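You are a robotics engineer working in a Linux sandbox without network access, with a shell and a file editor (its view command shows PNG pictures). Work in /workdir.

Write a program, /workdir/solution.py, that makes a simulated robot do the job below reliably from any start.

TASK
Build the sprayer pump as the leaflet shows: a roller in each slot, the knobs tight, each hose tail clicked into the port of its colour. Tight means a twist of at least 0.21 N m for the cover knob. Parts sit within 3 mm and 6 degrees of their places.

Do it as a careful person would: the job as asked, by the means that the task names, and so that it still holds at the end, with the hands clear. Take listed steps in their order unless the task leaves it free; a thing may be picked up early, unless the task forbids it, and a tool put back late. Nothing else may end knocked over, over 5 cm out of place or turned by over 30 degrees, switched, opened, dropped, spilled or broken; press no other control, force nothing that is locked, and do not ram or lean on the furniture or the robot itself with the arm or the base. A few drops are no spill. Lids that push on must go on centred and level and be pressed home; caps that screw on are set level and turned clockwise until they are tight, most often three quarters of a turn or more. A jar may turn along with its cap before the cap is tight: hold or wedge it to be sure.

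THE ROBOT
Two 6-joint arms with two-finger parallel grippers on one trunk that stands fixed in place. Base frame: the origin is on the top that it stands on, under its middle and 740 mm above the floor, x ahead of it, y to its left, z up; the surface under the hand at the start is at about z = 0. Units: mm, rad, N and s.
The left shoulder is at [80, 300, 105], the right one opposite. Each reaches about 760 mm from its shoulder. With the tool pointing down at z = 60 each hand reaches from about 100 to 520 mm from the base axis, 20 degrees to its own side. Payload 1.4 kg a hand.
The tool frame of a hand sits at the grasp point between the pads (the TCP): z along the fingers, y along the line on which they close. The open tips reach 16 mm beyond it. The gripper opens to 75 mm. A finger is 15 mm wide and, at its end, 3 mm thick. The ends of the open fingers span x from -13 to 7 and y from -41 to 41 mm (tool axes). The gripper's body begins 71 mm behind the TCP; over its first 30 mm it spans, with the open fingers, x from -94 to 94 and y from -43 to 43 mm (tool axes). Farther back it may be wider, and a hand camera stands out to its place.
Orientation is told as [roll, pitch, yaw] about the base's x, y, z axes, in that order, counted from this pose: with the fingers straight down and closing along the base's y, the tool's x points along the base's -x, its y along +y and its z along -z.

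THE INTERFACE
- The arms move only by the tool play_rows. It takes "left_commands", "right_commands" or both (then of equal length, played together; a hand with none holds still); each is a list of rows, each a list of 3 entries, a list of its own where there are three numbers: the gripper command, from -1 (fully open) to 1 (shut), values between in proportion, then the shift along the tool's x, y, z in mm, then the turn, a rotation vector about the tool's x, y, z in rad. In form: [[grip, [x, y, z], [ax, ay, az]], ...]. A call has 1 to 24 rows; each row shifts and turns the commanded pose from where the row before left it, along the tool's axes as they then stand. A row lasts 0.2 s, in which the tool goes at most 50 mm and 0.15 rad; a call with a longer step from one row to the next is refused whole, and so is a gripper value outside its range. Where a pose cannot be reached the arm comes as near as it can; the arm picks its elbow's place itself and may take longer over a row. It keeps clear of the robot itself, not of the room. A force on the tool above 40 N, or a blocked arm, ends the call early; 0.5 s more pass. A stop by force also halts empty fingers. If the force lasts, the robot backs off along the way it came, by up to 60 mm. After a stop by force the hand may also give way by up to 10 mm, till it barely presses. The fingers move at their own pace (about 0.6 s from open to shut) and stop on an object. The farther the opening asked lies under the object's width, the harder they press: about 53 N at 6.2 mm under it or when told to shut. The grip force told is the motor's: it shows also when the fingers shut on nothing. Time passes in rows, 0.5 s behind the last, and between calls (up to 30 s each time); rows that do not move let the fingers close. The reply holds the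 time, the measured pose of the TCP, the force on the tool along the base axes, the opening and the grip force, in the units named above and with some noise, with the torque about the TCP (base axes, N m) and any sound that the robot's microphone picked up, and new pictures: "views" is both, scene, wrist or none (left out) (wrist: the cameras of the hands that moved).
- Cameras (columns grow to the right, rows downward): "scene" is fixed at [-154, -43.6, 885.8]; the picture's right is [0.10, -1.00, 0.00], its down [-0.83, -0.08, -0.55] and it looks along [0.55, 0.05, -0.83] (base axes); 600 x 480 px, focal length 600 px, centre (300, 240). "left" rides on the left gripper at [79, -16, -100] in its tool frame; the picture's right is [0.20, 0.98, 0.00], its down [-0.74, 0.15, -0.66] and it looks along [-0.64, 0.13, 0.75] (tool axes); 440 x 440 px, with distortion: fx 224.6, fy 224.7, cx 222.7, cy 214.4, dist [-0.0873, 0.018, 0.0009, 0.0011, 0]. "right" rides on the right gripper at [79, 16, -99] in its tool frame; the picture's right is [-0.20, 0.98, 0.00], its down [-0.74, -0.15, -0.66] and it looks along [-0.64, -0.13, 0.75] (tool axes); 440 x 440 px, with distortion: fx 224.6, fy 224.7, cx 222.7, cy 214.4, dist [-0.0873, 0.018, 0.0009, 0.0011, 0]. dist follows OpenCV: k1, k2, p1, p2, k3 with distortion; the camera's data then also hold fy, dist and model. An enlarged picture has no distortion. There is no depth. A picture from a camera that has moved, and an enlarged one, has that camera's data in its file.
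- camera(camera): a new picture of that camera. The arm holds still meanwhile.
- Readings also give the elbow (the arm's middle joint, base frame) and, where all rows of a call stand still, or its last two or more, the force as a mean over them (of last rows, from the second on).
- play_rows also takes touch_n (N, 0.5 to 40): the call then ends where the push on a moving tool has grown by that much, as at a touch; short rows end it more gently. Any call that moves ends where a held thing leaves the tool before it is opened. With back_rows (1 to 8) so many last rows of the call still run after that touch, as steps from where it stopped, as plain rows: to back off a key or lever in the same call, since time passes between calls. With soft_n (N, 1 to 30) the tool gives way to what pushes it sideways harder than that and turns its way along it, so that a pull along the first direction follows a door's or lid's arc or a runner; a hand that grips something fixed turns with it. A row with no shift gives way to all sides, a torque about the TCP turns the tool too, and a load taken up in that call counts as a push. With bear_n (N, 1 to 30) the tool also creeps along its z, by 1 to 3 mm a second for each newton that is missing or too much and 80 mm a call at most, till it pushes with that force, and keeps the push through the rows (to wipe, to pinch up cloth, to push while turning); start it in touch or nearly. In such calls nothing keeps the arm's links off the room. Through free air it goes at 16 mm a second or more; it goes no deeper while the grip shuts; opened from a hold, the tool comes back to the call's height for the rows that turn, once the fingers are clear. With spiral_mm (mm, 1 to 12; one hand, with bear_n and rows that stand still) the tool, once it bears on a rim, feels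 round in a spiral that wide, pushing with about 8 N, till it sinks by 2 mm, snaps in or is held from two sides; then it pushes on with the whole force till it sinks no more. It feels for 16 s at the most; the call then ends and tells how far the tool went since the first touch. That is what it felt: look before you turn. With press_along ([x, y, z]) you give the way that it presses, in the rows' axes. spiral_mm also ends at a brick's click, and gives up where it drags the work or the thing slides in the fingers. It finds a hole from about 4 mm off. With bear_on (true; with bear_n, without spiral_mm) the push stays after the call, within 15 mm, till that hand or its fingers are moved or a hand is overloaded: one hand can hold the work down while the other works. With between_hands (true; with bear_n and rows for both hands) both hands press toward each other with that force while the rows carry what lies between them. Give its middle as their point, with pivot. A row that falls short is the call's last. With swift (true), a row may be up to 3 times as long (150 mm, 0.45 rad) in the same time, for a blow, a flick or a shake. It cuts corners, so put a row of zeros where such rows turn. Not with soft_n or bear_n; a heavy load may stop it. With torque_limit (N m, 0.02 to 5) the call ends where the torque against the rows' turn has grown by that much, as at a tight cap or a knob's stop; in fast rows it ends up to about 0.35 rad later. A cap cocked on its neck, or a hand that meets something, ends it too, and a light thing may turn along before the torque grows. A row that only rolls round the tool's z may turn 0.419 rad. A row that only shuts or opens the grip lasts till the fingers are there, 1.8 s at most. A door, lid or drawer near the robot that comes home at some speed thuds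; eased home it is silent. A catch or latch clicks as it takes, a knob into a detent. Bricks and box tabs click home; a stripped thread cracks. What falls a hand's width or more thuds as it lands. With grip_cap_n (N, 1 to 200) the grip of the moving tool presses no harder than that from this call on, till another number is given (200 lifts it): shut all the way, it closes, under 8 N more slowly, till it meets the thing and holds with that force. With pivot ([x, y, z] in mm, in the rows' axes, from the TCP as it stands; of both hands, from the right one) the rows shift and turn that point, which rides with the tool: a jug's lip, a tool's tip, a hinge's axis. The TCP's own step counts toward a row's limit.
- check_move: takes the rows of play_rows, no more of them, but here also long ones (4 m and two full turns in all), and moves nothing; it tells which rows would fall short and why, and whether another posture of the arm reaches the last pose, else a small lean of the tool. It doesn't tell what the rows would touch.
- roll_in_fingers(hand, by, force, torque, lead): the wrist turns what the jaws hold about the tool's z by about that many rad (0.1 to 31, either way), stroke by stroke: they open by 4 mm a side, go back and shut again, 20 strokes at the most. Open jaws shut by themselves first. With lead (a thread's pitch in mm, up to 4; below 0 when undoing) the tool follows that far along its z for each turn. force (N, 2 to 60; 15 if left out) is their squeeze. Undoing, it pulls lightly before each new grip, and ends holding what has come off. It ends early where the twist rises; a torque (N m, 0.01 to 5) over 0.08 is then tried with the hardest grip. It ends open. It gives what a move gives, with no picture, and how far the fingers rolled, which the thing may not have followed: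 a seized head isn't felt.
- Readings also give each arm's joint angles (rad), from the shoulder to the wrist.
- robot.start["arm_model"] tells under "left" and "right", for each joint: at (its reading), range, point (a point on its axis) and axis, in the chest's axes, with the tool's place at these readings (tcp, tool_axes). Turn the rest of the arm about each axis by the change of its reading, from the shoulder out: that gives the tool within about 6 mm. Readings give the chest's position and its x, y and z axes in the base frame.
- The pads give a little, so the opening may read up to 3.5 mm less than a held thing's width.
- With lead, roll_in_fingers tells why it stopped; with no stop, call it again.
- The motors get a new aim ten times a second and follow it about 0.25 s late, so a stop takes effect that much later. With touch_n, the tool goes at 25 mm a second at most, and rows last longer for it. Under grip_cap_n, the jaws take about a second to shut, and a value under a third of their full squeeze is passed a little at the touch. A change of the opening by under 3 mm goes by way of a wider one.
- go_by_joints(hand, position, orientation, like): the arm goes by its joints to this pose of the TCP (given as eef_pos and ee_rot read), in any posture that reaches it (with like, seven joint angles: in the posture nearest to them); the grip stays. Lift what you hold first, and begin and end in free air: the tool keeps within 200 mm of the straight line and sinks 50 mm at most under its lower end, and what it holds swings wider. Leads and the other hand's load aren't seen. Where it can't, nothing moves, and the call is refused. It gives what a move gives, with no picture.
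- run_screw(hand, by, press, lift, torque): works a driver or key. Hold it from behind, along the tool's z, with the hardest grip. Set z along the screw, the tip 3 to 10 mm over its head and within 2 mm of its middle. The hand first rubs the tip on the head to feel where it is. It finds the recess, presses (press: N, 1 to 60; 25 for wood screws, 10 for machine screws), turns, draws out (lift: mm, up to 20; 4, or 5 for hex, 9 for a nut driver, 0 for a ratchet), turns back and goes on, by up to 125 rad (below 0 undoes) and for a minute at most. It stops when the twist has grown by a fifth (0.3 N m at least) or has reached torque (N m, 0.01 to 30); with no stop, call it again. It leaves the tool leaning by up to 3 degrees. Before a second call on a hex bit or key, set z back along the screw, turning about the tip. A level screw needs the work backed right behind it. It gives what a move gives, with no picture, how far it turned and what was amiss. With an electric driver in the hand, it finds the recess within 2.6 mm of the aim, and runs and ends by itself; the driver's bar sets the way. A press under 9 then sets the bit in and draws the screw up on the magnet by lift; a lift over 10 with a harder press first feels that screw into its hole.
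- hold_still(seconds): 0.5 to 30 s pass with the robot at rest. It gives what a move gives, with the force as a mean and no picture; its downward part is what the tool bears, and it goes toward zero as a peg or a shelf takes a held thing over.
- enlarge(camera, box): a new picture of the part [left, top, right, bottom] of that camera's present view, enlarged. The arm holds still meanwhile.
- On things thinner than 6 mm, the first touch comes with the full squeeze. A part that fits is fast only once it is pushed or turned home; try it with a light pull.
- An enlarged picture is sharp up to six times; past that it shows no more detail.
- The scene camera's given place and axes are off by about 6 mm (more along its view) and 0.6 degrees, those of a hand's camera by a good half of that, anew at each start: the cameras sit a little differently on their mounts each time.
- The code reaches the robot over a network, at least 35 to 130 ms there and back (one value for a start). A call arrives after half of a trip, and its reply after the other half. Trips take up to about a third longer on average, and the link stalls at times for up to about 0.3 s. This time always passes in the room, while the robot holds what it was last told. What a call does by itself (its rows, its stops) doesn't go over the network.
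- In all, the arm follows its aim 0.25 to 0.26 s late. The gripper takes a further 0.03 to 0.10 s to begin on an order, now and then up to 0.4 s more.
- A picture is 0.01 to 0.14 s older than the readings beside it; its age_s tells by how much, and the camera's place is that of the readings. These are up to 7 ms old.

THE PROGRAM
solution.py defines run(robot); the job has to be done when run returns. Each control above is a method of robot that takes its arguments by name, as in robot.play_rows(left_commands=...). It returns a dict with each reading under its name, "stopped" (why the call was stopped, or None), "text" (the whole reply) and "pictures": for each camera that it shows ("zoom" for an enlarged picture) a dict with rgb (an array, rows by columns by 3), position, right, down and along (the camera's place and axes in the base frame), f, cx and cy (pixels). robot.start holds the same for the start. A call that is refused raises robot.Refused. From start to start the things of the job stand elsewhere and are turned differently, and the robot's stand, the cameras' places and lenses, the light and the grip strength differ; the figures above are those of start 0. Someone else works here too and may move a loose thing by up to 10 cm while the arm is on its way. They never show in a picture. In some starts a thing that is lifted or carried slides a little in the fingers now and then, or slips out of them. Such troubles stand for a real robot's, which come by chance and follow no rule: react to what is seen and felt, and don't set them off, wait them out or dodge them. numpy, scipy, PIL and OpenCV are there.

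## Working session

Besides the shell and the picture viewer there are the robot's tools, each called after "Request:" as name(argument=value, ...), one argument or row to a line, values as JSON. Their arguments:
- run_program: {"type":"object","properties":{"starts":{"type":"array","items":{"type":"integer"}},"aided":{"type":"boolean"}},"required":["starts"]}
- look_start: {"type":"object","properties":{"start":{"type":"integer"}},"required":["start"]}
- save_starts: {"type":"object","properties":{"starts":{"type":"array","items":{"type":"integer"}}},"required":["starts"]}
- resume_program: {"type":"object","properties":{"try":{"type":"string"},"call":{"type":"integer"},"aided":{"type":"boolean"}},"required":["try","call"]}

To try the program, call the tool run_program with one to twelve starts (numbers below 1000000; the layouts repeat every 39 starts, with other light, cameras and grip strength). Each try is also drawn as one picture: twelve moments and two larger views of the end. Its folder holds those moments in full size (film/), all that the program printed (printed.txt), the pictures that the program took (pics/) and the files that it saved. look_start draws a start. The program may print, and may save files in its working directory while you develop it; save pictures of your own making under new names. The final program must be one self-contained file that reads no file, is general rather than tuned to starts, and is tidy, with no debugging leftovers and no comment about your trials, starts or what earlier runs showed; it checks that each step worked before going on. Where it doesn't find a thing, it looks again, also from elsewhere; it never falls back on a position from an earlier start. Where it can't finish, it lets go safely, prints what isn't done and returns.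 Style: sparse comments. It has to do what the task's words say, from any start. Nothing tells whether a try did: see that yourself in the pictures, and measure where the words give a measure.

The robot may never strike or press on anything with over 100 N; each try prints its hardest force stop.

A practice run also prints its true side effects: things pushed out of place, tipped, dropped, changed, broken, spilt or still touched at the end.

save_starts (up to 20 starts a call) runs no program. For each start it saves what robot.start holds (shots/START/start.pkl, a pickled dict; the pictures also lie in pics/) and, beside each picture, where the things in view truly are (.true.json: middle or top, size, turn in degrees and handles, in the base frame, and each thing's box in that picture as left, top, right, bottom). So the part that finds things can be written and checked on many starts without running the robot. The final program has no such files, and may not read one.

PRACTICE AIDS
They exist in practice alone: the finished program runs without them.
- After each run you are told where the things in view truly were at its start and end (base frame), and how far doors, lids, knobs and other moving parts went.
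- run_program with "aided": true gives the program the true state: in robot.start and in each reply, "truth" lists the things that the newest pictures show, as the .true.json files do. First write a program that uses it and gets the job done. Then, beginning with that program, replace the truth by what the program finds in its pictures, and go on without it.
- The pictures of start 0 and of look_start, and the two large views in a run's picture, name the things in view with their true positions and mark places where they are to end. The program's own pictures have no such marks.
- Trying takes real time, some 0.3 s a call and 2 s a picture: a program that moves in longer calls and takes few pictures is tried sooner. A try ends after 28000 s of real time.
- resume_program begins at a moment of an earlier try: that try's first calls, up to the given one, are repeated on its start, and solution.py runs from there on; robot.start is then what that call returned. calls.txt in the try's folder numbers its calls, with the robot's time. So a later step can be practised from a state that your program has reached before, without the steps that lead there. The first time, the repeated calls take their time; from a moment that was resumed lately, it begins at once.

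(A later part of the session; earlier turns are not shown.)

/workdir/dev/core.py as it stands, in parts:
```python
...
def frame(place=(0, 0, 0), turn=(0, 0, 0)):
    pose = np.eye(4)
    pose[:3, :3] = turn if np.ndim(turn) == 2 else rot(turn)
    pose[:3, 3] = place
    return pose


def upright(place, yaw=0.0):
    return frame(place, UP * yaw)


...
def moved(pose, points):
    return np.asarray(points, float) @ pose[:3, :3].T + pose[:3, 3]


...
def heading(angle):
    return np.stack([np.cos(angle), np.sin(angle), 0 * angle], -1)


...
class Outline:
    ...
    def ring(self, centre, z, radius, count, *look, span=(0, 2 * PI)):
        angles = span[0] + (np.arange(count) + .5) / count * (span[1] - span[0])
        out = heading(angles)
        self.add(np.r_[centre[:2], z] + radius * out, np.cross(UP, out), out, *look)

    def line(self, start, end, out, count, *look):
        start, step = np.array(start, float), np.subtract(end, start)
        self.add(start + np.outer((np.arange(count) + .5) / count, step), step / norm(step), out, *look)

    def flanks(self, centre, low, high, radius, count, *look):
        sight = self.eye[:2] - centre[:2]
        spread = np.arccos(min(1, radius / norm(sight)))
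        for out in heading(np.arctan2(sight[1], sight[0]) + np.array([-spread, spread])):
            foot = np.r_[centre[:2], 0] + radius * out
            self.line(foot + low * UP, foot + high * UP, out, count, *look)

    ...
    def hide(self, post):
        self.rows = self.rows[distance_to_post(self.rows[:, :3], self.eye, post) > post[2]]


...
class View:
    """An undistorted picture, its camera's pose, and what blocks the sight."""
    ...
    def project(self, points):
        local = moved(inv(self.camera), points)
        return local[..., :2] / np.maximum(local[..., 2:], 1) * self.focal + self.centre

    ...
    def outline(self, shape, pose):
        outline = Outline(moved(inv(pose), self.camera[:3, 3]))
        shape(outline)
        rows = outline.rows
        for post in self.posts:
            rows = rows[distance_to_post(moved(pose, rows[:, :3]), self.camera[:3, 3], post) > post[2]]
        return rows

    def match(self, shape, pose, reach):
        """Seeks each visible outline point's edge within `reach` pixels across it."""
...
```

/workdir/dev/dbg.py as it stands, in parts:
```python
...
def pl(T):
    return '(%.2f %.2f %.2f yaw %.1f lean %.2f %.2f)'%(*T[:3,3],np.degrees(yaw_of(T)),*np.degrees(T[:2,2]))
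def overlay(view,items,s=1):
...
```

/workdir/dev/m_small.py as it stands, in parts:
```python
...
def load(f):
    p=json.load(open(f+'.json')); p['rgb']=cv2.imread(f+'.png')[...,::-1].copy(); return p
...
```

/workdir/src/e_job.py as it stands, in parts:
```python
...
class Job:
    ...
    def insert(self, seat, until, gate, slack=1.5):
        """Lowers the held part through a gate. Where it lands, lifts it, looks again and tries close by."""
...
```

View /workdir/start0/pics/000_scene.png

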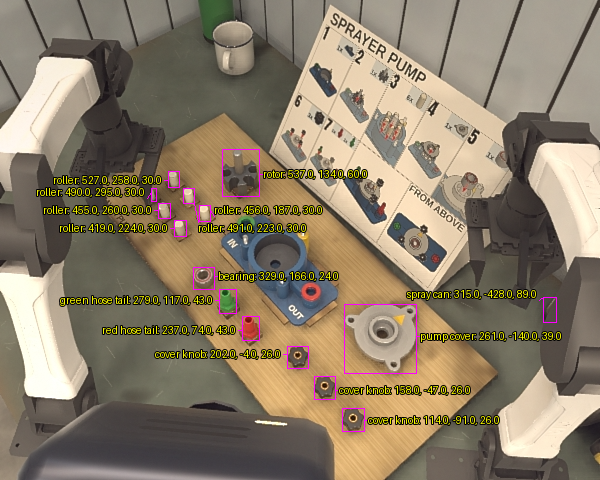

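```bash
cd /workdir && grep -n "survey" runs/024_start1/dbg.txt | head; sed -n '/CHECKPOINT survey/,$p' runs/024_start1/dbg.txt | cut -c1-200 | head -130; ls dev; ls *.py *.png 2>/dev/null | head -80
```

```text
111:CHECKPOINT survey call 49
CHECKPOINT survey call 49
PLAN green hose tail (8.47 -109.19 72.00 yaw 59.9 lean 0.00 0.00) -> (-86.00 0.00 97.30 yaw 60.0 lean 0.00 0.00) tilt 0.18 swing 0.12 -0.06 room 13.7 cpu 2.2
  50  106.9 n11 tip   11.5 -111.2 112.5 lag   2.9  -1.9   0.5 |  -0.4  -0.4  -0.7 F   0.7  -0.4   2.8 Tz -0.04 s0 -1.0 w 37.8 0.1  
  fit v25 tail (9.62 -109.29 72.80 yaw 60.3 lean -0.62 1.31) d [0.06 -0.28 0.80 | -1.19 0.83 0.43] share 0.88 n 67
  fit v25 tail (9.62 -109.31 72.83 yaw 60.3 lean -0.62 1.29) d [0.00 -0.30 0.83 | -1.14 0.87 -5.24] share 0.91 n 69
  52  108.4 n3  tip   11.6 -111.7  82.7 lag   1.8  -2.2   1.9 |  -0.6  -0.5  -0.7 F  -0.1  -0.2   3.0 Tz -0.09 s0 -0.6 w 37.8 0.1  
  53  109.3 n1  tip   10.4 -109.0  80.8 lag   0.8   0.3  -0.0 |  -0.1  -0.1  -0.2 F   0.4  -0.3   2.2 Tz -0.05 s0 -1.0 w 37.8 0.0  
  fit v26 tail (9.89 -109.26 73.36 yaw 60.2 lean -0.64 1.38) d [-0.09 0.26 0.53 | -1.24 0.88 -0.09] share 0.89 n 68
  fit v26 tail (9.86 -109.21 73.29 yaw 59.9 lean -0.64 1.43) d [0.23 -0.13 0.45 | -1.31 0.86 5.27] share 0.89 n 68
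  55  110.8 n3  tip   10.8 -112.3  46.0 lag   0.9  -2.9  -0.3 |  -0.5  -0.2  -0.0 F  -0.1  -0.2   3.5 Tz -0.09 s0 -0.6 w 37.8 0.0  
  56  111.6 n1  tip   10.2 -108.5  44.4 lag   0.3   0.8  -2.0 |   0.0  -0.1   0.1 F   0.4  -5.1  -1.6 Tz -0.07 s0 -0.6 w 37.8 0.0  
  57  112.5 n1  tip    9.7 -108.5  45.4 lag  -0.1   0.6  -1.0 |   0.4  -0.0   0.2 F   0.4   5.2   1.8 Tz -0.01 s0 -1.0 w 37.8 0.1  
  fit v27 tail (9.56 -108.86 73.12 yaw 60.1 lean -0.95 2.00) d [0.64 0.74 -0.24 | -1.82 1.26 -0.17] share 0.88 n 67
  fit v27 tail (9.58 -108.89 73.15 yaw 60.0 lean -0.93 1.98) d [0.12 0.46 -0.21 | -1.86 1.16 5.48] share 0.88 n 67
  59  114.3 n3  tip    9.8 -107.6  45.4 lag  -0.1   1.5  -1.0 |   0.6  -0.0   0.2 F   0.6  -0.6  -0.1 Tz -0.04 s0 -1.0 w 14.4 55.7  
  60  115.6 n3  foot   8.1 -103.0  34.7 lag  -1.4   3.9  -2.5 |   0.9   0.2   0.2 F  -0.6  -0.7  -3.4 Tz -0.05 s0 -1.0 w 14.4 56.5  
  fit v28 tail (8.08 -104.18 92.69 yaw 60.5 lean -0.98 0.49) d [-0.18 0.15 -0.03 | -1.77 0.82 0.23] share 0.81 n 35
  hold (tool frame) top [ -5.12   0.14 -10.99] foot [ 7.44 -0.42 45.63] vs plan [0.04 0.24 0.47 | -1.93 1.16 -0.15]
  62  119.2 n14 foot -86.1  -4.5  81.9 lag   0.2  -4.2   2.6 |  -0.4   0.3   0.6 F   0.9  -1.6   1.5 Tz 0.09 s0 -1.0 w 14.4 55.8  
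  63  120.0 n1  foot -87.2  -0.9  78.4 lag  -1.0  -0.5  -0.9 |  -0.5   0.3   0.6 F   3.9 -10.2  -4.1 Tz 0.06 s0 0.2 w 14.4 56.1  
  64  121.1 n2  foot -87.5  -0.0  69.1 lag  -1.2   0.4  -0.2 |  -0.5   0.3   0.6 F  -1.1   0.7   2.0 Tz 0.06 s0 0.2 w 14.4 56.4  
  fit v29 tail (-87.74 1.31 127.06 yaw 60.5 lean 0.15 0.84) d [0.42 0.86 -0.03 | -0.23 0.21 -0.06] share 0.79 n 34
  hold (tool frame) top [ -5.33   0.24 -10.75] foot [ 7.65 -0.37 45.78] vs plan [0.15 0.50 0.27 | -2.29 1.42 -0.23]
  fit v30 pump (-0.25 -0.42 0.01 yaw 0.0 lean -0.04 0.20) d [-0.25 -0.42 0.01 | -0.20 -0.04 0.01] share 0.88 n 185
  ERR tail ahead -0.04 aside -0.20 z 0.13
  67  122.3 n1  foot -87.3  -0.7  64.2 lag  -0.9   0.4  -2.6 |  -1.0   0.0   0.5 F  -1.4   5.3   2.7 Tz 0.02 s0 1.0 w 14.4 55.7  
  68  123.1 n1  foot -86.6   0.7  62.8 lag  -0.1   1.7  -1.9 |  -0.8   0.2   0.3 F  -2.8   6.9   2.5 Tz 0.03 s0 1.0 w 14.4 56.1  
  69  124.0 n1  foot -85.1  -1.6  58.3 lag   1.3  -0.4  -4.3 |  -1.1   0.1   0.2 F  -3.9   9.6   2.5 Tz 0.02 s0 1.0 w 14.4 55.9  
  70  124.8 n1  foot -84.9  -0.5  58.2 lag   1.5   0.6  -4.4 |  -1.0   0.2   0.2 F  -0.9   1.3  -0.7 Tz 0.03 s0 0.2 w 14.4 56.0  
  71  125.6 n1  foot -85.6   0.3  59.1 lag   0.8   1.2  -3.6 |  -0.8   0.2   0.2 F   0.7  -4.1  -2.2 Tz 0.03 s0 0.2 w 14.4 56.1  
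  72  126.5 n1  foot -85.6   0.2  59.2 lag   0.9   1.2  -3.5 |  -0.8   0.2   0.3 F  -2.8   5.7   1.0 Tz 0.02 s0 -0.2 w 14.4 56.1  
  73  127.3 n1  foot -85.9   0.0  59.4 lag   0.6   0.9  -3.2 |  -0.7   0.3   0.2 F  -2.9  10.6   1.5 Tz 0.08 s0 -1.0 w 14.4 56.0  
  74  128.2 n1  foot -85.8  -0.6  57.9 lag   0.6   0.5  -2.4 |  -0.9   0.2   0.2 F  -2.0   7.2   2.7 Tz 0.04 s0 -1.0 w 14.4 56.1  
  75  129.0 n1  foot -86.8  -0.2  56.3 lag  -0.3   0.7  -1.8 |  -0.8   0.2   0.1 F  -2.3   6.7   3.0 Tz 0.04 s0 -1.0 w 14.4 56.0  
  76  130.1 n1  foot -86.2  -0.5  53.3 lag   0.2   0.5  -2.9 |  -0.9   0.1   0.2 F  -1.6   4.5   1.3 Tz 0.05 s0 -0.2 w 14.4 55.7  
  77  130.9 n1  foot -86.1  -1.0  49.8 lag   0.3   0.0  -3.9 |  -0.9   0.1   0.2 F  -3.3   9.5   2.1 Tz 0.02 s0 -0.2 w 14.4 55.6  
  78  131.7 n1  foot -86.2  -0.4  48.3 lag   0.1   0.6  -3.2 |  -0.9   0.1   0.2 F  -2.2   6.7   3.2 Tz 0.00 s0 -0.2 w 14.4 55.9  
  79  132.6 n1  foot -86.1  -0.3  47.5 lag   0.3   0.8  -2.1 |  -0.9   0.1   0.2 F  -1.7   4.3   2.5 Tz 0.02 s0 -0.2 w 14.4 56.0  
  80  133.4 n1  foot -86.0  -0.6  44.6 lag   0.3   0.4  -2.8 |  -0.9   0.1   0.1 F  -2.0   6.3   1.9 Tz 0.01 s0 -1.0 w 14.4 55.8  
  81  134.4 n1  foot -85.7  -0.3  42.5 lag   0.6   0.7  -2.7 |  -0.9   0.1   0.1 F  -1.9   5.2   3.2 Tz 0.03 s0 -1.0 w 14.5 56.0  
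  82  135.2 n1  foot -85.9  -0.4  40.5 lag   0.4   0.5  -2.7 |  -0.8  -0.1   0.2 F  -0.7   5.7   3.9 Tz 0.03 s0 -1.0 w 14.5 55.8  heard: snap 
  83  136.1 n1  foot -86.5  -0.6  40.4 lag  -0.2   0.3  -1.0 |  -0.8  -0.1   0.3 F  -2.0   5.6   6.2 Tz -0.02 s0 -0.2 w 14.5 56.4  
  84  136.9 n1  foot -86.4  -0.6  40.1 lag  -0.2   0.3  -0.1 |  -0.8  -0.1   0.1 F  -1.5   7.9  10.0 Tz 0.00 s0 -0.2 w 14.5 55.9  
  85  137.8 n1  foot -86.3  -0.5  40.0 lag  -0.2   0.4   0.1 |  -0.8  -0.1   0.1 F  -2.6   7.4   8.7 Tz 0.00 s0 -0.2 w 14.5 56.2  
0.7317909097829656
   T green hose tail [-85.6  -1.2  69. ] yaw 0.0 tilt 1 [40.0, 98.0]
  87  138.7 n1  foot -86.1  -0.2  39.4 lag   0.2   0.5   2.0 |  -0.5   0.1   0.1 F  -1.7   6.5  11.5 Tz -0.02 s0 -1.0 w 14.5 55.9  
  88  139.6 n1  foot -86.4  -0.3  38.9 lag  -0.1   0.4   3.9 |  -0.4   0.1   0.2 F  -1.2   4.4  15.1 Tz 0.03 s0 -0.2 w 14.5 56.5  
  89  140.4 n1  foot -86.3  -0.2  38.5 lag  -0.0   0.3   4.9 |  -0.2   0.1   0.0 F   0.6   1.0  17.3 Tz -0.07 s0 -1.0 w 14.5 56.5  
  90  141.2 n1  foot -86.3  -0.1  38.4 lag   0.1   0.2   5.7 |  -0.1   0.1   0.0 F  -0.1   4.5  18.5 Tz -0.03 s0 -1.0 w 14.5 56.4  
  91  142.1 n1  foot -86.3  -0.1  38.2 lag   0.1   0.2   6.2 |  -0.0   0.1   0.0 F   0.8   2.9  20.2 Tz 0.03 s0 -1.0 w 14.5 55.4  
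force 15 -1.0102821788434397
   T green hose tail [-86.3  -0.5  69. ] yaw 0.0 tilt 1 [40.0, 98.0]
  93  143.0 n1  foot -85.9   0.1  37.8 lag   0.5   0.4   7.6 |   0.1   0.2   0.1 F  -0.1   1.6  21.0 Tz -0.04 s0 -0.2 w 14.5 56.2  
  94  143.8 n1  foot -86.1   0.1  37.6 lag   0.4   0.2   9.3 |   0.3   0.2  -0.1 F   0.4   1.5  22.3 Tz 0.01 s0 -1.0 w 14.5 56.2  
  95  144.7 n1  foot -86.4  -0.1  37.3 lag   0.1  -0.1  10.3 |   0.3   0.3   0.0 F   0.5  -0.4  23.2 Tz -0.02 s0 -0.2 w 14.5 55.7  
  96  145.5 n1  foot -86.0  -0.1  36.8 lag   0.5  -0.0  11.1 |   0.3   0.2  -0.1 F   0.4  -0.5  25.4 Tz -0.06 s0 -1.0 w 14.5 55.2  
  97  146.3 n1  foot -86.0  -1.4  35.5 lag   0.5  -1.3  10.3 |   0.3   0.2   0.0 F   0.4  -0.1  26.0 Tz -0.04 s0 -0.2 w 14.5 55.4  
force 22 -3.7851842963061273
   T green hose tail [-86.3  -0.5  69. ] yaw 0.0 tilt 1 [40.0, 98.0]
force 30 -3.7851842963061273
   T green hose tail [-86.3  -0.5  69. ] yaw 0.0 tilt 1 [40.0, 98.0]
  fit v31 tail (-85.75 -0.88 94.10 yaw 60.0 lean 0.15 0.02) d [0.52 0.24 0.64 | -0.09 0.07 -0.00] share 0.21 n 9
  hold (tool frame) top [ -5.97   0.24 -11.04] foot [ 7.08 -0.38 45.47] vs plan [0.56 0.90 0.67 | -2.34 1.46 -0.24]
 101  147.6 n1  foot -86.2   2.0  39.6 lag  -0.3   2.7   3.5 |   0.2  -0.1  -0.1 F   2.5  -8.2   6.6 Tz -0.05 s0 -1.0 w 14.5 56.0  
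 102  148.5 n1  foot -86.4   1.8  39.8 lag  -0.7   2.6   1.7 |   0.1  -0.2  -0.2 F   2.5  -7.2   5.3 Tz -0.03 s0 -1.0 w 14.5 55.7  
 103  149.3 n1  foot -86.4   1.9  40.2 lag  -0.7   2.7   0.1 |   0.1  -0.2  -0.2 F   2.4  -9.9   3.0 Tz -0.02 s0 -1.0 w 14.5 56.3  
 104  150.1 n1  foot -86.8   1.9  40.6 lag  -1.1   2.7  -1.5 |   0.1  -0.2  -0.1 F   2.9  -9.4  -2.0 Tz -0.01 s0 -1.0 w 14.5 55.9  
 105  150.9 n1  foot -86.3   1.9  40.8 lag  -0.7   2.9  -3.3 |  -0.1  -0.3  -0.2 F   4.1 -10.8  -4.7 Tz -0.03 s0 -0.6 w 14.5 56.1  
   T green hose tail [-86.3  -0.5  69. ] yaw 0.0 tilt 0 [40.0, 98.0]
 107  151.9 n1  foot -86.1   1.7  40.3 lag   0.1   0.1  -0.4 |  -0.4  -0.1  -0.0 F   4.0 -10.3  -0.4 Tz -0.03 s0 -0.6 w 14.5 55.6  
 108  153.3 n3  foot -86.8   2.8  39.7 lag  -0.5   1.0  -1.1 |  -0.2  -0.1  -0.0 F   0.0  -0.2   3.0 Tz 0.00 s0 -0.6 w 24.5 0.0  
 109  155.2 n6  tip  -89.1   8.9 106.1 lag  -1.9   5.5  -0.9 |   0.8   0.3   0.1 F   4.3 -10.4  -4.4 Tz -0.01 s0 -1.0 w 24.5 0.1  
   T green hose tail [-86.3  -0.5  69. ] yaw 0.0 tilt 0 [40.0, 98.0]
PLAN red hose tail (68.90 -108.68 72.00 yaw 0.2 lean 0.00 0.00) -> (86.00 0.00 97.30 yaw 0.0 lean 0.00 0.00) tilt 0.12 swing -0.06 -0.04 room 14.0 cpu 1.4
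 111  159.8 n12 tip   66.2 -112.2 111.1 lag  -2.6  -3.4  -0.9 |  -0.7   0.3   0.0 F   0.4   5.4   2.4 Tz -0.05 s0 1.0 w 38.5 0.1  
  fit v32 tail (69.79 -109.71 73.25 yaw -0.5 lean 0.15 1.14) d [0.02 -0.15 1.25 | -1.14 0.14 -0.76] share 1.00 n 68
  fit v32 tail (69.79 -109.70 73.24 yaw -0.5 lean 0.13 1.14) d [0.04 -0.14 1.24 | -1.15 0.07 4.96] share 1.00 n 68
 113  161.3 n3  tip   68.4 -113.9  81.8 lag  -1.3  -4.0   0.5 |  -0.7   0.3   0.3 F  -1.2   3.6   2.2 Tz 0.00 s0 1.0 w 38.5 0.1  
 114  162.1 n1  tip   69.5 -109.5  80.8 lag  -0.3   0.2  -0.4 |  -0.2   0.3   0.2 F  -1.7  -5.2  -2.0 Tz -0.03 s0 1.0 w 38.5 0.0  
  fit v33 tail (70.33 -108.79 73.32 yaw -0.2 lean 0.03 1.41) d [-0.00 0.38 0.08 | -1.41 0.02 0.32] share 0.97 n 66
  fit v33 tail (70.32 -108.80 73.33 yaw -0.2 lean -0.02 1.40) d [0.03 0.37 0.09 | -1.40 0.04 -5.44] share 0.97 n 66
 116  163.6 n3  tip   70.1 -109.2  46.3 lag  -0.1  -0.3   0.0 |  -0.5   0.3  -0.2 F  -0.3  -0.2   3.4 Tz -0.02 s0 1.0 w 38.5 0.0  
  fit v34 tail (70.29 -108.10 72.62 yaw 0.3 lean -0.19 1.85) d [-0.04 1.21 -0.71 | -1.85 -0.19 0.55] share 0.99 n 67
  fit v34 tail (70.29 -108.11 72.62 yaw 0.2 lean -0.24 1.85) d [0.08 1.20 -0.70 | -1.86 -0.15 -5.29] share 0.97 n 66
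 118  165.3 n3  tip   70.6 -106.9  45.7 lag   0.3   1.9  -0.6 |   0.0   0.3  -0.1 F  -0.7  -3.9   0.7 Tz -0.05 s0 1.0 w 14.4 56.2  
 119  166.5 n3  foot  70.3 -101.4  33.7 lag  -0.1   5.0  -2.8 |   0.4  -0.0  -0.0 F   0.1   0.9  -3.3 Tz -0.03 s0 1.0 w 14.4 56.2  
  fit v35 tail (70.44 -102.27 90.75 yaw -0.4 lean 0.02 -0.02) d [0.13 -0.28 -0.97 | -0.59 0.03 -0.77] share 0.59 n 23
  hold (tool frame) top [-3.24  0.39 -9.59] foot [ 3.85  0.09 47.97] vs plan [-0.37 0.20 -1.20 | -0.18 -0.27 0.03]
 121  169.9 n13 foot  85.0  -0.3  82.2 lag  -0.9  -1.3   2.8 |  -0.2  -0.0  -0.3 F  -0.1  -0.9   2.1 Tz -0.05 s0 1.0 w 14.4 55.9  
 122  171.0 n2  foot  84.4  -1.9  72.1 lag  -1.4  -1.7   2.7 |  -0.0  -0.1  -0.1 F   0.2  -1.2   2.1 Tz -0.02 s0 0.6 w 14.4 55.9  
  fit v36 tail (84.15 -1.76 129.67 yaw 0.2 lean -0.13 0.60) d [-0.15 -0.03 -0.45 | -0.39 0.01 0.29] share 0.59 n 23
  hold (tool frame) top [-3.55  0.48 -9.21] foot [ 3.91  0.1  48.31] vs plan [-0.41 0.57 -1.55 | -0.56 -0.31 0.35]
  fit v37 pump (-1.25 -0.59 -0.05 yaw 0.2 lean 0.03 0.02) d [-1.00 -0.17 -0.06 | 0.18 0.08 0.22] share 0.92 n 209
  ERR tail ahead 2.86 aside -0.73 z -1.23
 125  172.2 n1  foot  84.8  -3.7  66.2 lag  -0.0  -2.8  -0.6 |  -0.8  -0.1  -0.2 F  -0.2  10.6   3.0 Tz -0.03 s0 1.0 w 14.4 55.9  
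 126  173.1 n1  foot  85.3  -1.0  65.7 lag   0.3  -0.5   1.0 |  -0.3  -0.3  -0.2 F   0.4   5.1   2.6 Tz -0.01 s0 1.0 w 14.4 55.7  
 127  173.9 n1  foot  85.1  -1.2  62.5 lag   0.1  -0.7  -0.1 |  -0.4  -0.3  -0.2 F   0.9  -0.5   0.2 Tz 0.00 s0 1.0 w 14.4 56.0  
 128  174.7 n1  foot  85.2   0.9  61.8 lag   0.2   1.2   1.7 |  -0.1  -0.3  -0.2 F   0.2  -1.7   3.1 Tz -0.02 s0 1.0 w 14.4 55.3  
 129  175.6 n1  foot  85.4   1.2  60.8 lag   0.4   1.5   2.7 |  -0.1  -0.3  -0.2 F   0.3  -0.0   2.5 Tz -0.01 s0 0.2 w 14.4 56.4  
 130  176.4 n1  foot  85.6   1.2  60.5 lag   0.6   1.5   2.4 |  -0.1  -0.3  -0.2 F  -0.1   0.4   2.8 Tz -0.01 s0 0.2 w 14.4 55.8  
 131  177.2 n1  foot  85.3  -0.1  58.7 lag   0.3   0.4   0.6 |  -0.3  -0.3  -0.2 F   1.0   5.9   2.4 Tz 0.02 s0 0.2 w 14.4 56.1  
 132  178.1 n1  foot  84.8  -0.2  55.9 lag  -0.1   0.3  -0.1 |  -0.4  -0.1  -0.2 F   1.0   5.9   2.4 Tz -0.02 s0 0.2 w 14.4 55.9  
 133  178.9 n1  foot  85.1  -0.2  54.8 lag   0.1   0.1   1.0 |  -0.1  -0.3  -0.3 F   1.5   7.9   7.6 Tz -0.03 s0 -0.2 w 14.4 55.7  
 134  179.7 n1  foot  84.9  -0.1  54.6 lag  -0.1   0.2   1.7 |  -0.1  -0.3  -0.1 F   0.5  -0.1   3.0 Tz 0.01 s0 -0.2 w 14.4 56.0  
 135  180.5 n1  foot  85.0  -0.3  54.2 lag   0.0  -0.1   3.3 |   0.0  -0.3  -0.2 F   0.2   7.1  11.1 Tz -0.02 s0 0.2 w 14.4 56.1  
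 136  181.4 n1  foot  85.0  -0.3  54.2 lag   0.0  -0.1   3.3 |   0.0  -0.3  -0.2 F   0.6   6.3  10.2 Tz 0.00 s0 0.2 w 14.4 56.3  
 137  182.2 n1  foot  85.0  -0.3  54.2 lag   0.0  -0.1   3.6 |   0.0  -0.3  -0.2 F   1.0   6.4  10.5 Tz -0.02 s0 0.2 w 14.4 56.2  
15.014047026509935
   T red hose tail [84.9 -3.3 85. ] yaw 0.0 tilt 0 [56.0, 114.0]
 139  183.2 n1  foot  84.9  -0.4  53.7 lag  -0.2  -0.3   5.6 |   0.1  -0.3  -0.0 F   1.5   5.5  13.4 Tz -0.07 s0 -0.2 w 14.4 55.9  
 140  184.0 n1  foot  84.7  -0.4  53.5 lag  -0.2  -0.3   7.2 |   0.2  -0.2  -0.1 F   1.5   5.0  14.8 Tz -0.05 s0 -1.0 w 14.4 56.2  
 141  184.8 n1  foot  85.1   2.4  48.2 lag   0.1   2.4   3.5 |   0.2  -0.3  -0.0 F   1.2  -1.2   2.1 Tz -0.05 s0 -1.0 w 14.4 56.4  
 142  185.7 n1  foot  84.6   2.3  42.5 lag  -0.6   2.3   0.3 |   0.3  -0.4   0.1 F   1.4   6.4   3.4 Tz -0.01 s0 -0.2 w 14.4 56.1  
 143  186.5 n1  foot  84.9   2.4  40.2 lag  -0.2   2.1   0.4 |   0.6  -0.4  -0.0 F   2.4   8.5   5.6 Tz -0.02 s0 -1.0 w 14.4 55.8  
 144  187.3 n1  foot  84.5   2.5  38.8 lag  -0.6   2.0   1.5 |   0.9  -0.4   0.0 F   1.5   9.3   8.9 Tz -0.05 s0 -0.2 w 14.4 56.1  heard: snap 
 145  188.2 n1  foot  85.0   2.9  38.5 lag  -0.3   1.8   3.7 |   1.6  -0.6  -0.1 F   1.0   7.1  12.4 Tz -0.05 s0 -0.2 w 14.4 56.0  
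 146  189.2 n1  foot  85.1   3.0  38.1 lag  -0.1   1.5   5.4 |   2.0  -0.6  -0.1 F   0.6   3.1  12.0 Tz -0.05 s0 0.6 w 14.4 56.5  
 147  190.1 n1  foot  84.9   3.1  37.8 lag  -0.3   1.4   7.3 |   2.3  -0.5  -0.1 F   1.3   6.2  16.4 Tz -0.10 s0 0.6 w 14.4 55.5  
 148  190.9 n1  foot  84.8   3.1  37.2 lag  -0.3   1.3   7.9 |   2.4  -0.5   0.0 F   0.7   5.9  17.7 Tz -0.10 s0 0.6 w 14.4 55.8  
 149  191.8 n1  foot  85.6   2.6  37.1 lag   0.4   0.8   8.7 |   2.5  -0.6  -0.0 F   0.2  -1.5  14.4 Tz -0.03 s0 1.0 w 14.4 55.7  
 150  192.6 n1  foot  85.8   2.1  36.5 lag   0.6   0.1   9.7 |   2.7  -0.6  -0.1 F   0.4   5.1  20.6 Tz -0.01 s0 -0.2 w 14.4 56.1  
 151  193.5 n1  foot  85.8   2.2  36.7 lag   0.6   0.1   9.9 |   2.9  -0.6  -0.2 F   0.5   4.6  19.1 Tz -0.04 s0 -0.2 w 14.4 56.1  
force 15 -2.5098667747785655
   T red hose tail [85.6 -1.2 69. ] yaw 0.0 tilt 1 [40.0, 98.0]
 153  194.5 n1  foot  85.7   3.0  37.0 lag   0.4   0.8  11.7 |   2.9  -0.6  -0.1 F   0.3  -0.8  18.6 Tz -0.06 s0 -1.0 w 14.4 55.8  
 154  195.3 n1  foot  85.3   3.0  36.9 lag  -0.1   0.6  13.4 |   3.2  -0.7  -0.0 F   0.9   4.2  20.2 Tz -0.03 s0 -1.0 w 14.4 55.9  
 155  196.2 n1  foot  85.4   3.2  37.0 lag  -0.0   0.2  15.2 |   3.8  -0.7  -0.0 F   1.2   4.1  19.9 Tz -0.06 s0 -1.0 w 14.4 56.5  
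force 22 -2.171271982846065
   T red hose tail [86.3 -0.5 69. ] yaw 0.0 tilt 0 [40.0, 98.0]
__pycache__
core.py
dbg.py
last.sh
lib0.py
m_cover.py
m_fing.py
m_pump.py
m_rotor.py
m_small.py
nom.pkl
p1.py
p2.py
t1.py
t10.py
t11.py
t12.py
t2.py
t3.py
t4.py
t5.py
t6.py
t7.py
t8.py
t9.py
tp.py
v1.py
v2.py
v3.py
vis0.py
mont.py
solution.py
```

```bash
cd /workdir && cat dev/m_small.py | head -80; python3 - <<'E'
import pickle,cv2,numpy as np
ims=[]
for i in (25,27,28,29,32,34,35,36):
    p,a,k=pickle.load(open(f'runs/024_start1/v/{i:03d}.pkl','rb')); ims.append(p['rgb'][...,::-1])
cv2.imwrite('/tmp/a.png',np.vstack([np.hstack(ims[:4]),np.hstack(ims[4:])]))
E
```

```text
import sys,json; sys.path.insert(0,'/workdir/dev'); sys.path.insert(0,'/workdir')
from vis0 import *; from mont import mont
def load(f):
    p=json.load(open(f+'.json')); p['rgb']=cv2.imread(f+'.png')[...,::-1].copy(); return p
def knob(p,cam):
    e=E(cam); H=p['H']
    a=(np.arange(72)+.5)/72*2*np.pi; r=p['R']+p['A']*np.cos(6*a)+p['A2']*np.cos(12*a); dr=-6*p['A']*np.sin(6*a)-12*p['A2']*np.sin(12*a)
    u=np.stack([np.cos(a),np.sin(a),0*a],1); v=np.stack([-np.sin(a),np.cos(a),0*a],1); X=u*r[:,None]; Tn=u*dr[:,None]+v*r[:,None]; Tn/=np.linalg.norm(Tn,axis=1)[:,None]; O=np.stack([Tn[:,1],-Tn[:,0],0*a],1)
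    d=cam[:2]/np.linalg.norm(cam[:2])
    e.add('top',X+[0,0,p['Ht']],Tn,O,'-lum',.3,(O[:,:2]@d<-.1)&(u[:,:2]@d<0))
    e.add('bot',X+[0,0,p['Hb']],Tn,O,'-lum',.3,(O[:,:2]@d>.2)&(u[:,:2]@d>0.4))
    e.circle('ro',(0,0,H),p['ro'],'warm',.3,30)
    e.circle('ri',(0,0,p['Hi']),p['ri'],'-lum',.3,30,1,-.3)
    return e.done()
def bearing(p,cam):
    e=E(cam); H=p['H']
    e.circle('ro',(0,0,H),p['ro'],'red',.25,50); e.circle('ri',(0,0,H),p['ri'],'-red',.25,40)
    e.circle('out',(0,0,p['Ho']),p['R'],'-warm',.15,50,-1,0.1)
    e.circle('in',(0,0,p['Hi']),p['r'],'-lum',.3,30,1,0.3)
    e.circle('bot',(0,0,p['Hb']),p['R'],None,.2,50,1,0.2)
    e.sides('side',(0,0),p['R'],18,30,None,.2,8)
    return e.done()
def tail(c):
  def m(p,cam):
    e=E(cam)
    for k in range(6):
        a=np.pi/2+k*np.pi/3; A=p['R']*np.array([np.cos(a),np.sin(a),0]); B=p['R']*np.array([np.cos(a+np.pi/3),np.sin(a+np.pi/3),0]); o=(A+B)/np.linalg.norm(A+B)
        front=(cam-A)@o>0; z=p['Hb'] if front else p['Ht']; A,B=A+.1*(B-A)+[0,0,z],B+.1*(A-B)+[0,0,z]
        X=A+(B-A)*((np.arange(8)+.5)/8)[:,None]; d=X-cam; t=((-cam[:2])*d[:,:2]).sum(1)/(d[:,:2]**2).sum(1); Q=cam+d*t[:,None]
        e.line('hb' if front else 'ht',A,B,o,c,.25,8,(t>1)|(np.hypot(Q[:,0],Q[:,1])>10.5)|front)
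    e.circle('top',(0,0,p['T']),p['rt'],c,.25,40,-1,0.2)
    e.circle('in',(0,0,p['Ti']),p['ri'],'-lum',.15,30,1,0)
    e.sides('barb',(0,0),p['rb'],60,66,c,.25,6)
    return e.done()
  return m
def roller(p,cam):
    e=E(cam)
    e.circle('top',(0,0,p['T']),p['rt'],'-warm',.1,30,-1,0.1)
    e.sides('side',(0,0),p['r'],28,42,'-warm',.1,10)
    return e.done()
def do(pics,P0,model,par,free,rad=12):
    TP=TT(rv([0,0,np.radians(-135)]),[*P0,0]); Ts=[]
    for p in pics:
        CW=np.linalg.inv(campose(p)); s,P=coarse(p,CW,TP,model,par,rad,.5,[0],1)[0]; Ts.append(CW@P)
    Ts,par=bundle(pics,Ts,model,par,[],[15,10,10],prior=10,verbose=0)
    Ts,par=bundle(pics,Ts,model,par,free,[15,10,10,8,6,6,4,4,3,3],prior=3)
    for p,T in zip(pics,Ts):
        P=campose(p)@T; print('  ',P[:3,3].round(1),np.degrees(lg(P[:3,:3]@TP[:3,:3].T)).round(2))
    return [show(p,T,model,par,1) for p,T in zip(pics,Ts)]
if __name__=='__main__':
    log=[e for e in pickle.load(open('/workdir/runs/005_start0/log.pkl','rb')) if e['tag']=='knob']
    ims=do([e['pic'] for e in log],(202,-4),knob,dict(H=38,Hi=38,Ht=37,Hb=24,R=14,A=1.5,A2=0,ro=5.6,ri=4.2),['Hi','Ht','Hb','A','A2','ro','ri'])
    L=lambda *n:[load(f'/workdir/runs/004_start0/pics/{k:03d}_zoom') for k in n]
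    ims+=do(L(65,69,72,76),(329,166),bearing,dict(H=34,Ho=33.3,Hi=33.5,Hb=14.5,ro=13.5,ri=10.7,R=16,r=8.3),['Ho','Hi','Hb','ro','ri','r'])
    for c,P in(('green',(279,117)),('red',(237,74))):
        ims+=do(L(49,53,56,60),P,tail(c),dict(R=13.86,Hb=32,Ht=40,T=72,Ti=72,rt=7.7,ri=5,rb=9),['Hb','Ht','Ti','rt','ri','rb'])
    mont(ims,'/workdir/tmp/a.png',4)
```

View /tmp/a.png

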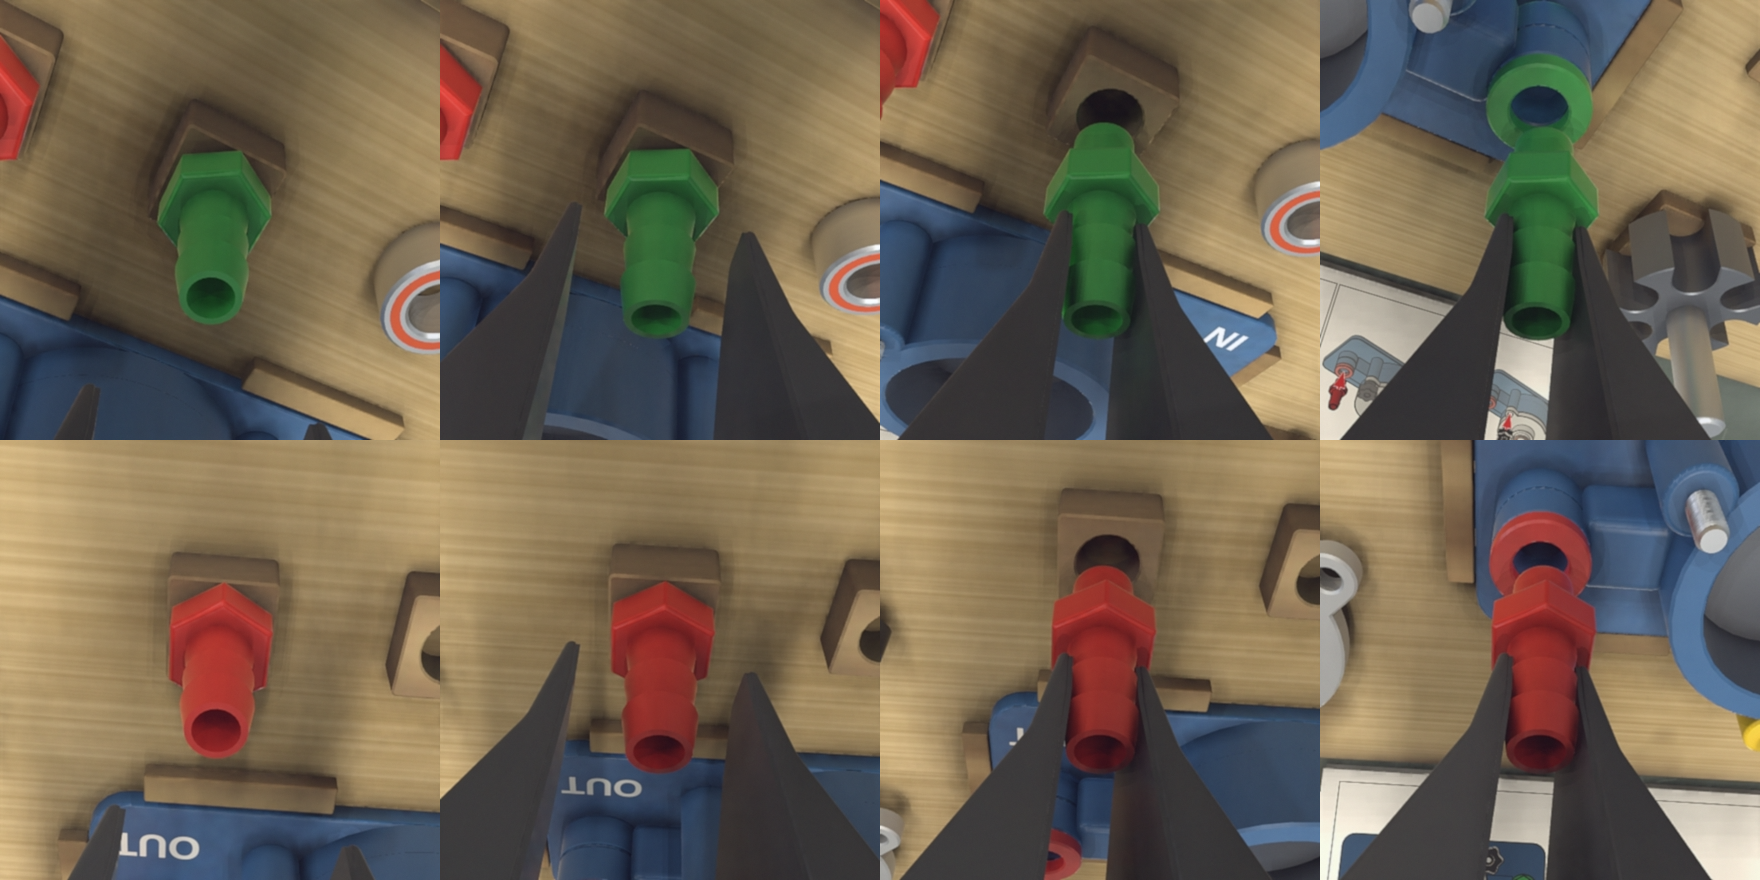

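```bash
cd /workdir && cat > dev/meas.py <<'E'
import sys,pickle; sys.path.insert(0,'/workdir/dev')
import dbg; dbg.SAVE=False
from dbg import *
def view(run,i):
    p,a,k=pickle.load(open(f'/workdir/runs/{run}/v/{i:03d}.pkl','rb')); return core.View(p,*a,**k)
def bundle(items,par,free,spread,rounds=(6,4,3,3,3,3)):
    """items: [view, shape(o,p), prior pose, group, spread]; poses in a group share an offset"""
    groups=sorted({it[3] for it in items}); n=len(items)
    x=np.zeros(len(free)+6*len(groups)+6*n)
    def unpack(x):
        p=dict(par); p.update({k:par[k]+v for k,v in zip(free,x)})
        G=x[len(free):len(free)+6*len(groups)].reshape(-1,6); D=x[len(free)+6*len(groups):].reshape(-1,6)
        return p,[it[2]@frame(G[groups.index(it[3])][:3],G[groups.index(it[3])][3:])@frame(d[:3],d[3:]) for it,d in zip(items,D)],G,D
    for reach in rounds:
        p,poses,_,_=unpack(x); M=[]
        for it,P in zip(items,poses):
            v=it[0]; sh=partial(it[1],p=p); pts,pix,nor,_=v.match(sh,P,reach)
            rows=v.outline(sh,P)[:,:3]; idx=[np.argmin(norm(rows-q,axis=1)) for q in pts]
            J=[]
            for k in free:
                r2=v.outline(partial(it[1],p={**p,k:p[k]+1e-4}),P)[:,:3]; J.append((r2-rows)[idx]/1e-4 if r2.shape==rows.shape else 0*pts)
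            M.append((pts,pix,nor,np.array(J).reshape(len(free),len(pts),3)))
        x0=x.copy()
        def res(x):
            p,poses,G,D=unpack(x); r=[]
            for it,P,(pts,pix,nor,J) in zip(items,poses,M):
                e=((it[0].project(moved(P,pts+np.tensordot((x-x0)[:len(free)],J,1)))-pix)*nor).sum(1)/.5
                r.append(e/(1+(e/2)**2)**.25)
            sp=np.array(spread)[[0,0,1,2,2,3]]
            return np.concatenate(r+[x[:len(free)]/2,(D/sp).ravel()]+[G[groups.index(g)]/np.array([it[4] for it in items if it[3]==g][0])[[0,0,1,2,2,3]] for g in groups])
        x=least_squares(res,x,max_nfev=8).x
    p,poses,G,D=unpack(x); print({k:round(float(p[k]),2) for k in free})
    for it,P,d,m in zip(items,poses,D,M): print(pl(P),'dev',d[:3],np.degrees(d[3:]),len(m[0]))
    return p,poses
def sheet(items,p,poses,cols=4,s=1,path='/tmp/a.png'):
    ims=[overlay(it[0],[(partial(it[1],p=p),P)],s) for it,P in zip(items,poses)]
    ims+=[ims[0]*0]*(-len(ims)%cols); cv2.imwrite(path,np.vstack([np.hstack(ims[i:i+cols]) for i in range(0,len(ims),cols)]))
E
python3 - <<'E'
import pickle,cv2,numpy as np
ims=[]
for i in (27,28,34,35):
    p,a,k=pickle.load(open(f'/workdir/runs/024_start1/v/{i:03d}.pkl','rb')); ims.append(cv2.resize(p['rgb'][100:360,150:290,::-1],None,fx=3.4,fy=3.4,interpolation=cv2.INTER_CUBIC))
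cv2.imwrite('/tmp/a.png',np.clip(np.hstack(ims)*1.4,0,255))
E
```

```text
[ WARN:0@0.599] global loadsave.cpp:1063 imwrite_ Unsupported depth image for selected encoder is fallbacked to CV_8U.
```

View /tmp/a.png

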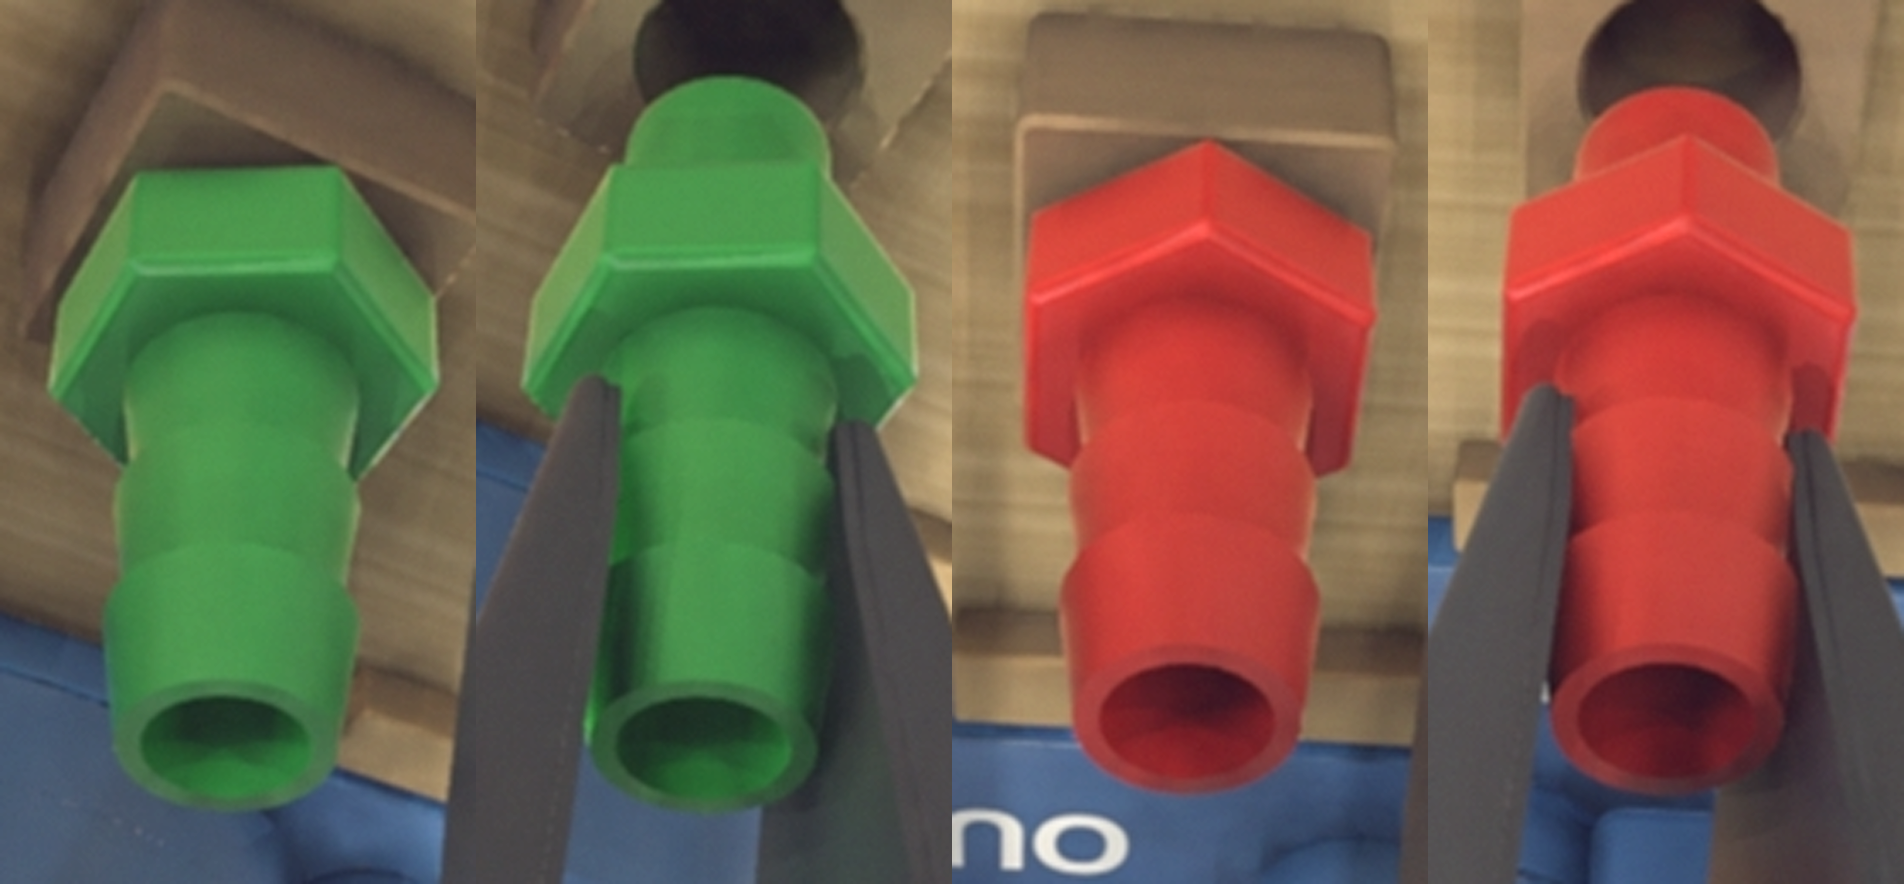

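```bash
cd /workdir && cat > dev/m_tail.py <<'E'
from meas import *
def tail(o,p,hue,whole):
    for out in heading(np.arange(6) * PI / 3):
        start, end = p['a'] * out - 5.5 * np.cross(UP, out), p['a'] * out + 5.5 * np.cross(UP, out)
        o.line(start + p['ht'] * UP, end + p['ht'] * UP, out, 10, hue, .25, FAR, .1)
        o.line(start + p['hb'] * UP, end + p['hb'] * UP, out, 10, hue, .25, NEAR, .1)
    o.hide((0, 0, 9.5, -31, 0))
    if whole:
        o.rows=o.rows[(o.rows[:,2]>-35)|(np.abs(np.cross(o.eye[:2]/norm(o.eye[:2]),o.rows[:,:2]))>8)]
        o.ring(MID,p['f'],p['rf'],50,hue,.25,NEAR,.15)
    o.ring(MID, p['t'], p['rt'], 40, hue, .25, FAR, .2)
    o.ring(MID, p['ti'], p['ri'], 30, 'dark', .15, NEAR)
    o.flanks(MID, -8, -5, p['rb'], 4, hue, .25)
par=dict(a=12,ht=-31,hb=-40.5,f=-58,rf=7.8,t=0,rt=6.86,ti=-.5,ri=5.3,rb=8.2)
R='024_start1'; items=[]
for hue,x,yaw,ids in (('green',10,60,(25,26,27)),('red',70,0,(32,33,34))):
    for i in ids:
        v=view(R,i); P=upright((x,-109.5,72),np.radians(yaw))
        items.append([v,partial(tail,hue=hue,whole=0),P,hue,(3,.3,.004,.1)])
for hue,i,P in(('green',28,(8.08,-104.18,92.69,60)),('red',35,(70.44,-102.27,91.8,0))):
    v=view(R,i); items.append([v,partial(tail,hue=hue,whole=1),upright(P[:3],np.radians(P[3])),hue+str(i),(3,3,.03,.1)])
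for it in items:
    if it[3] in PORTS: pass
p,poses=bundle(items,par,['ht','hb','rf','rt','ti','ri','rb','a','f'],(.4,.4,.003,.01),rounds=(9,7,5,4,3,3,3))
sheet(items,p,poses)
E
cd dev && python3 m_tail.py
```

```text
{'ht': -32.64, 'hb': -41.58, 'rf': 8.1, 'rt': 7.03, 'ti': -0.03, 'ri': 5.34, 'rb': 8.12, 'a': 12.2, 'f': -56.91}
(9.39 -108.78 71.67 yaw 60.3 lean -0.12 0.23) dev [-0.17 -0.02 -0.42] [-0.04  0.04  0.04] 79
(9.59 -108.58 72.23 yaw 60.2 lean -0.09 0.23) dev [ 0.1  -0.1   0.14] [-0.02  0.05 -0.08] 80
(9.38 -108.48 72.53 yaw 60.4 lean -0.15 0.17) dev [0.08 0.13 0.44] [-0.04 -0.03  0.04] 83
(69.76 -109.11 71.98 yaw -0.3 lean 0.11 0.09) dev [-0.34 -0.69 -0.11] [-0.02  0.08 -0.16] 72
(70.27 -108.26 72.34 yaw -0.2 lean 0.02 0.12) dev [0.17 0.16 0.26] [-0.04 -0.   -0.07] 72
(70.28 -107.87 72.09 yaw 0.1 lean -0.05 0.06) dev [0.18 0.55 0.01] [ 0.02 -0.07  0.23] 72
(8.12 -104.17 92.41 yaw 59.3 lean 0.04 -0.68) dev [ 0. -0. -0.] [ 0.   -0.01 -0.01] 60
(70.50 -103.58 91.59 yaw 1.2 lean 0.26 0.17) dev [ 0.   -0.02 -0.  ] [-0.    0.    0.01] 53/workdir/dev/m_tail.py:9: DeprecationWarning: Arrays of 2-dimensional vectors are deprecated. Use arrays of 3-dimensional vectors instead. (deprecated in NumPy 2.0)
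  o.rows=o.rows[(o.rows[:,2]>-35)|(np.abs(np.cross(o.eye[:2]/norm(o.eye[:2]),o.rows[:,:2]))>8)]
```

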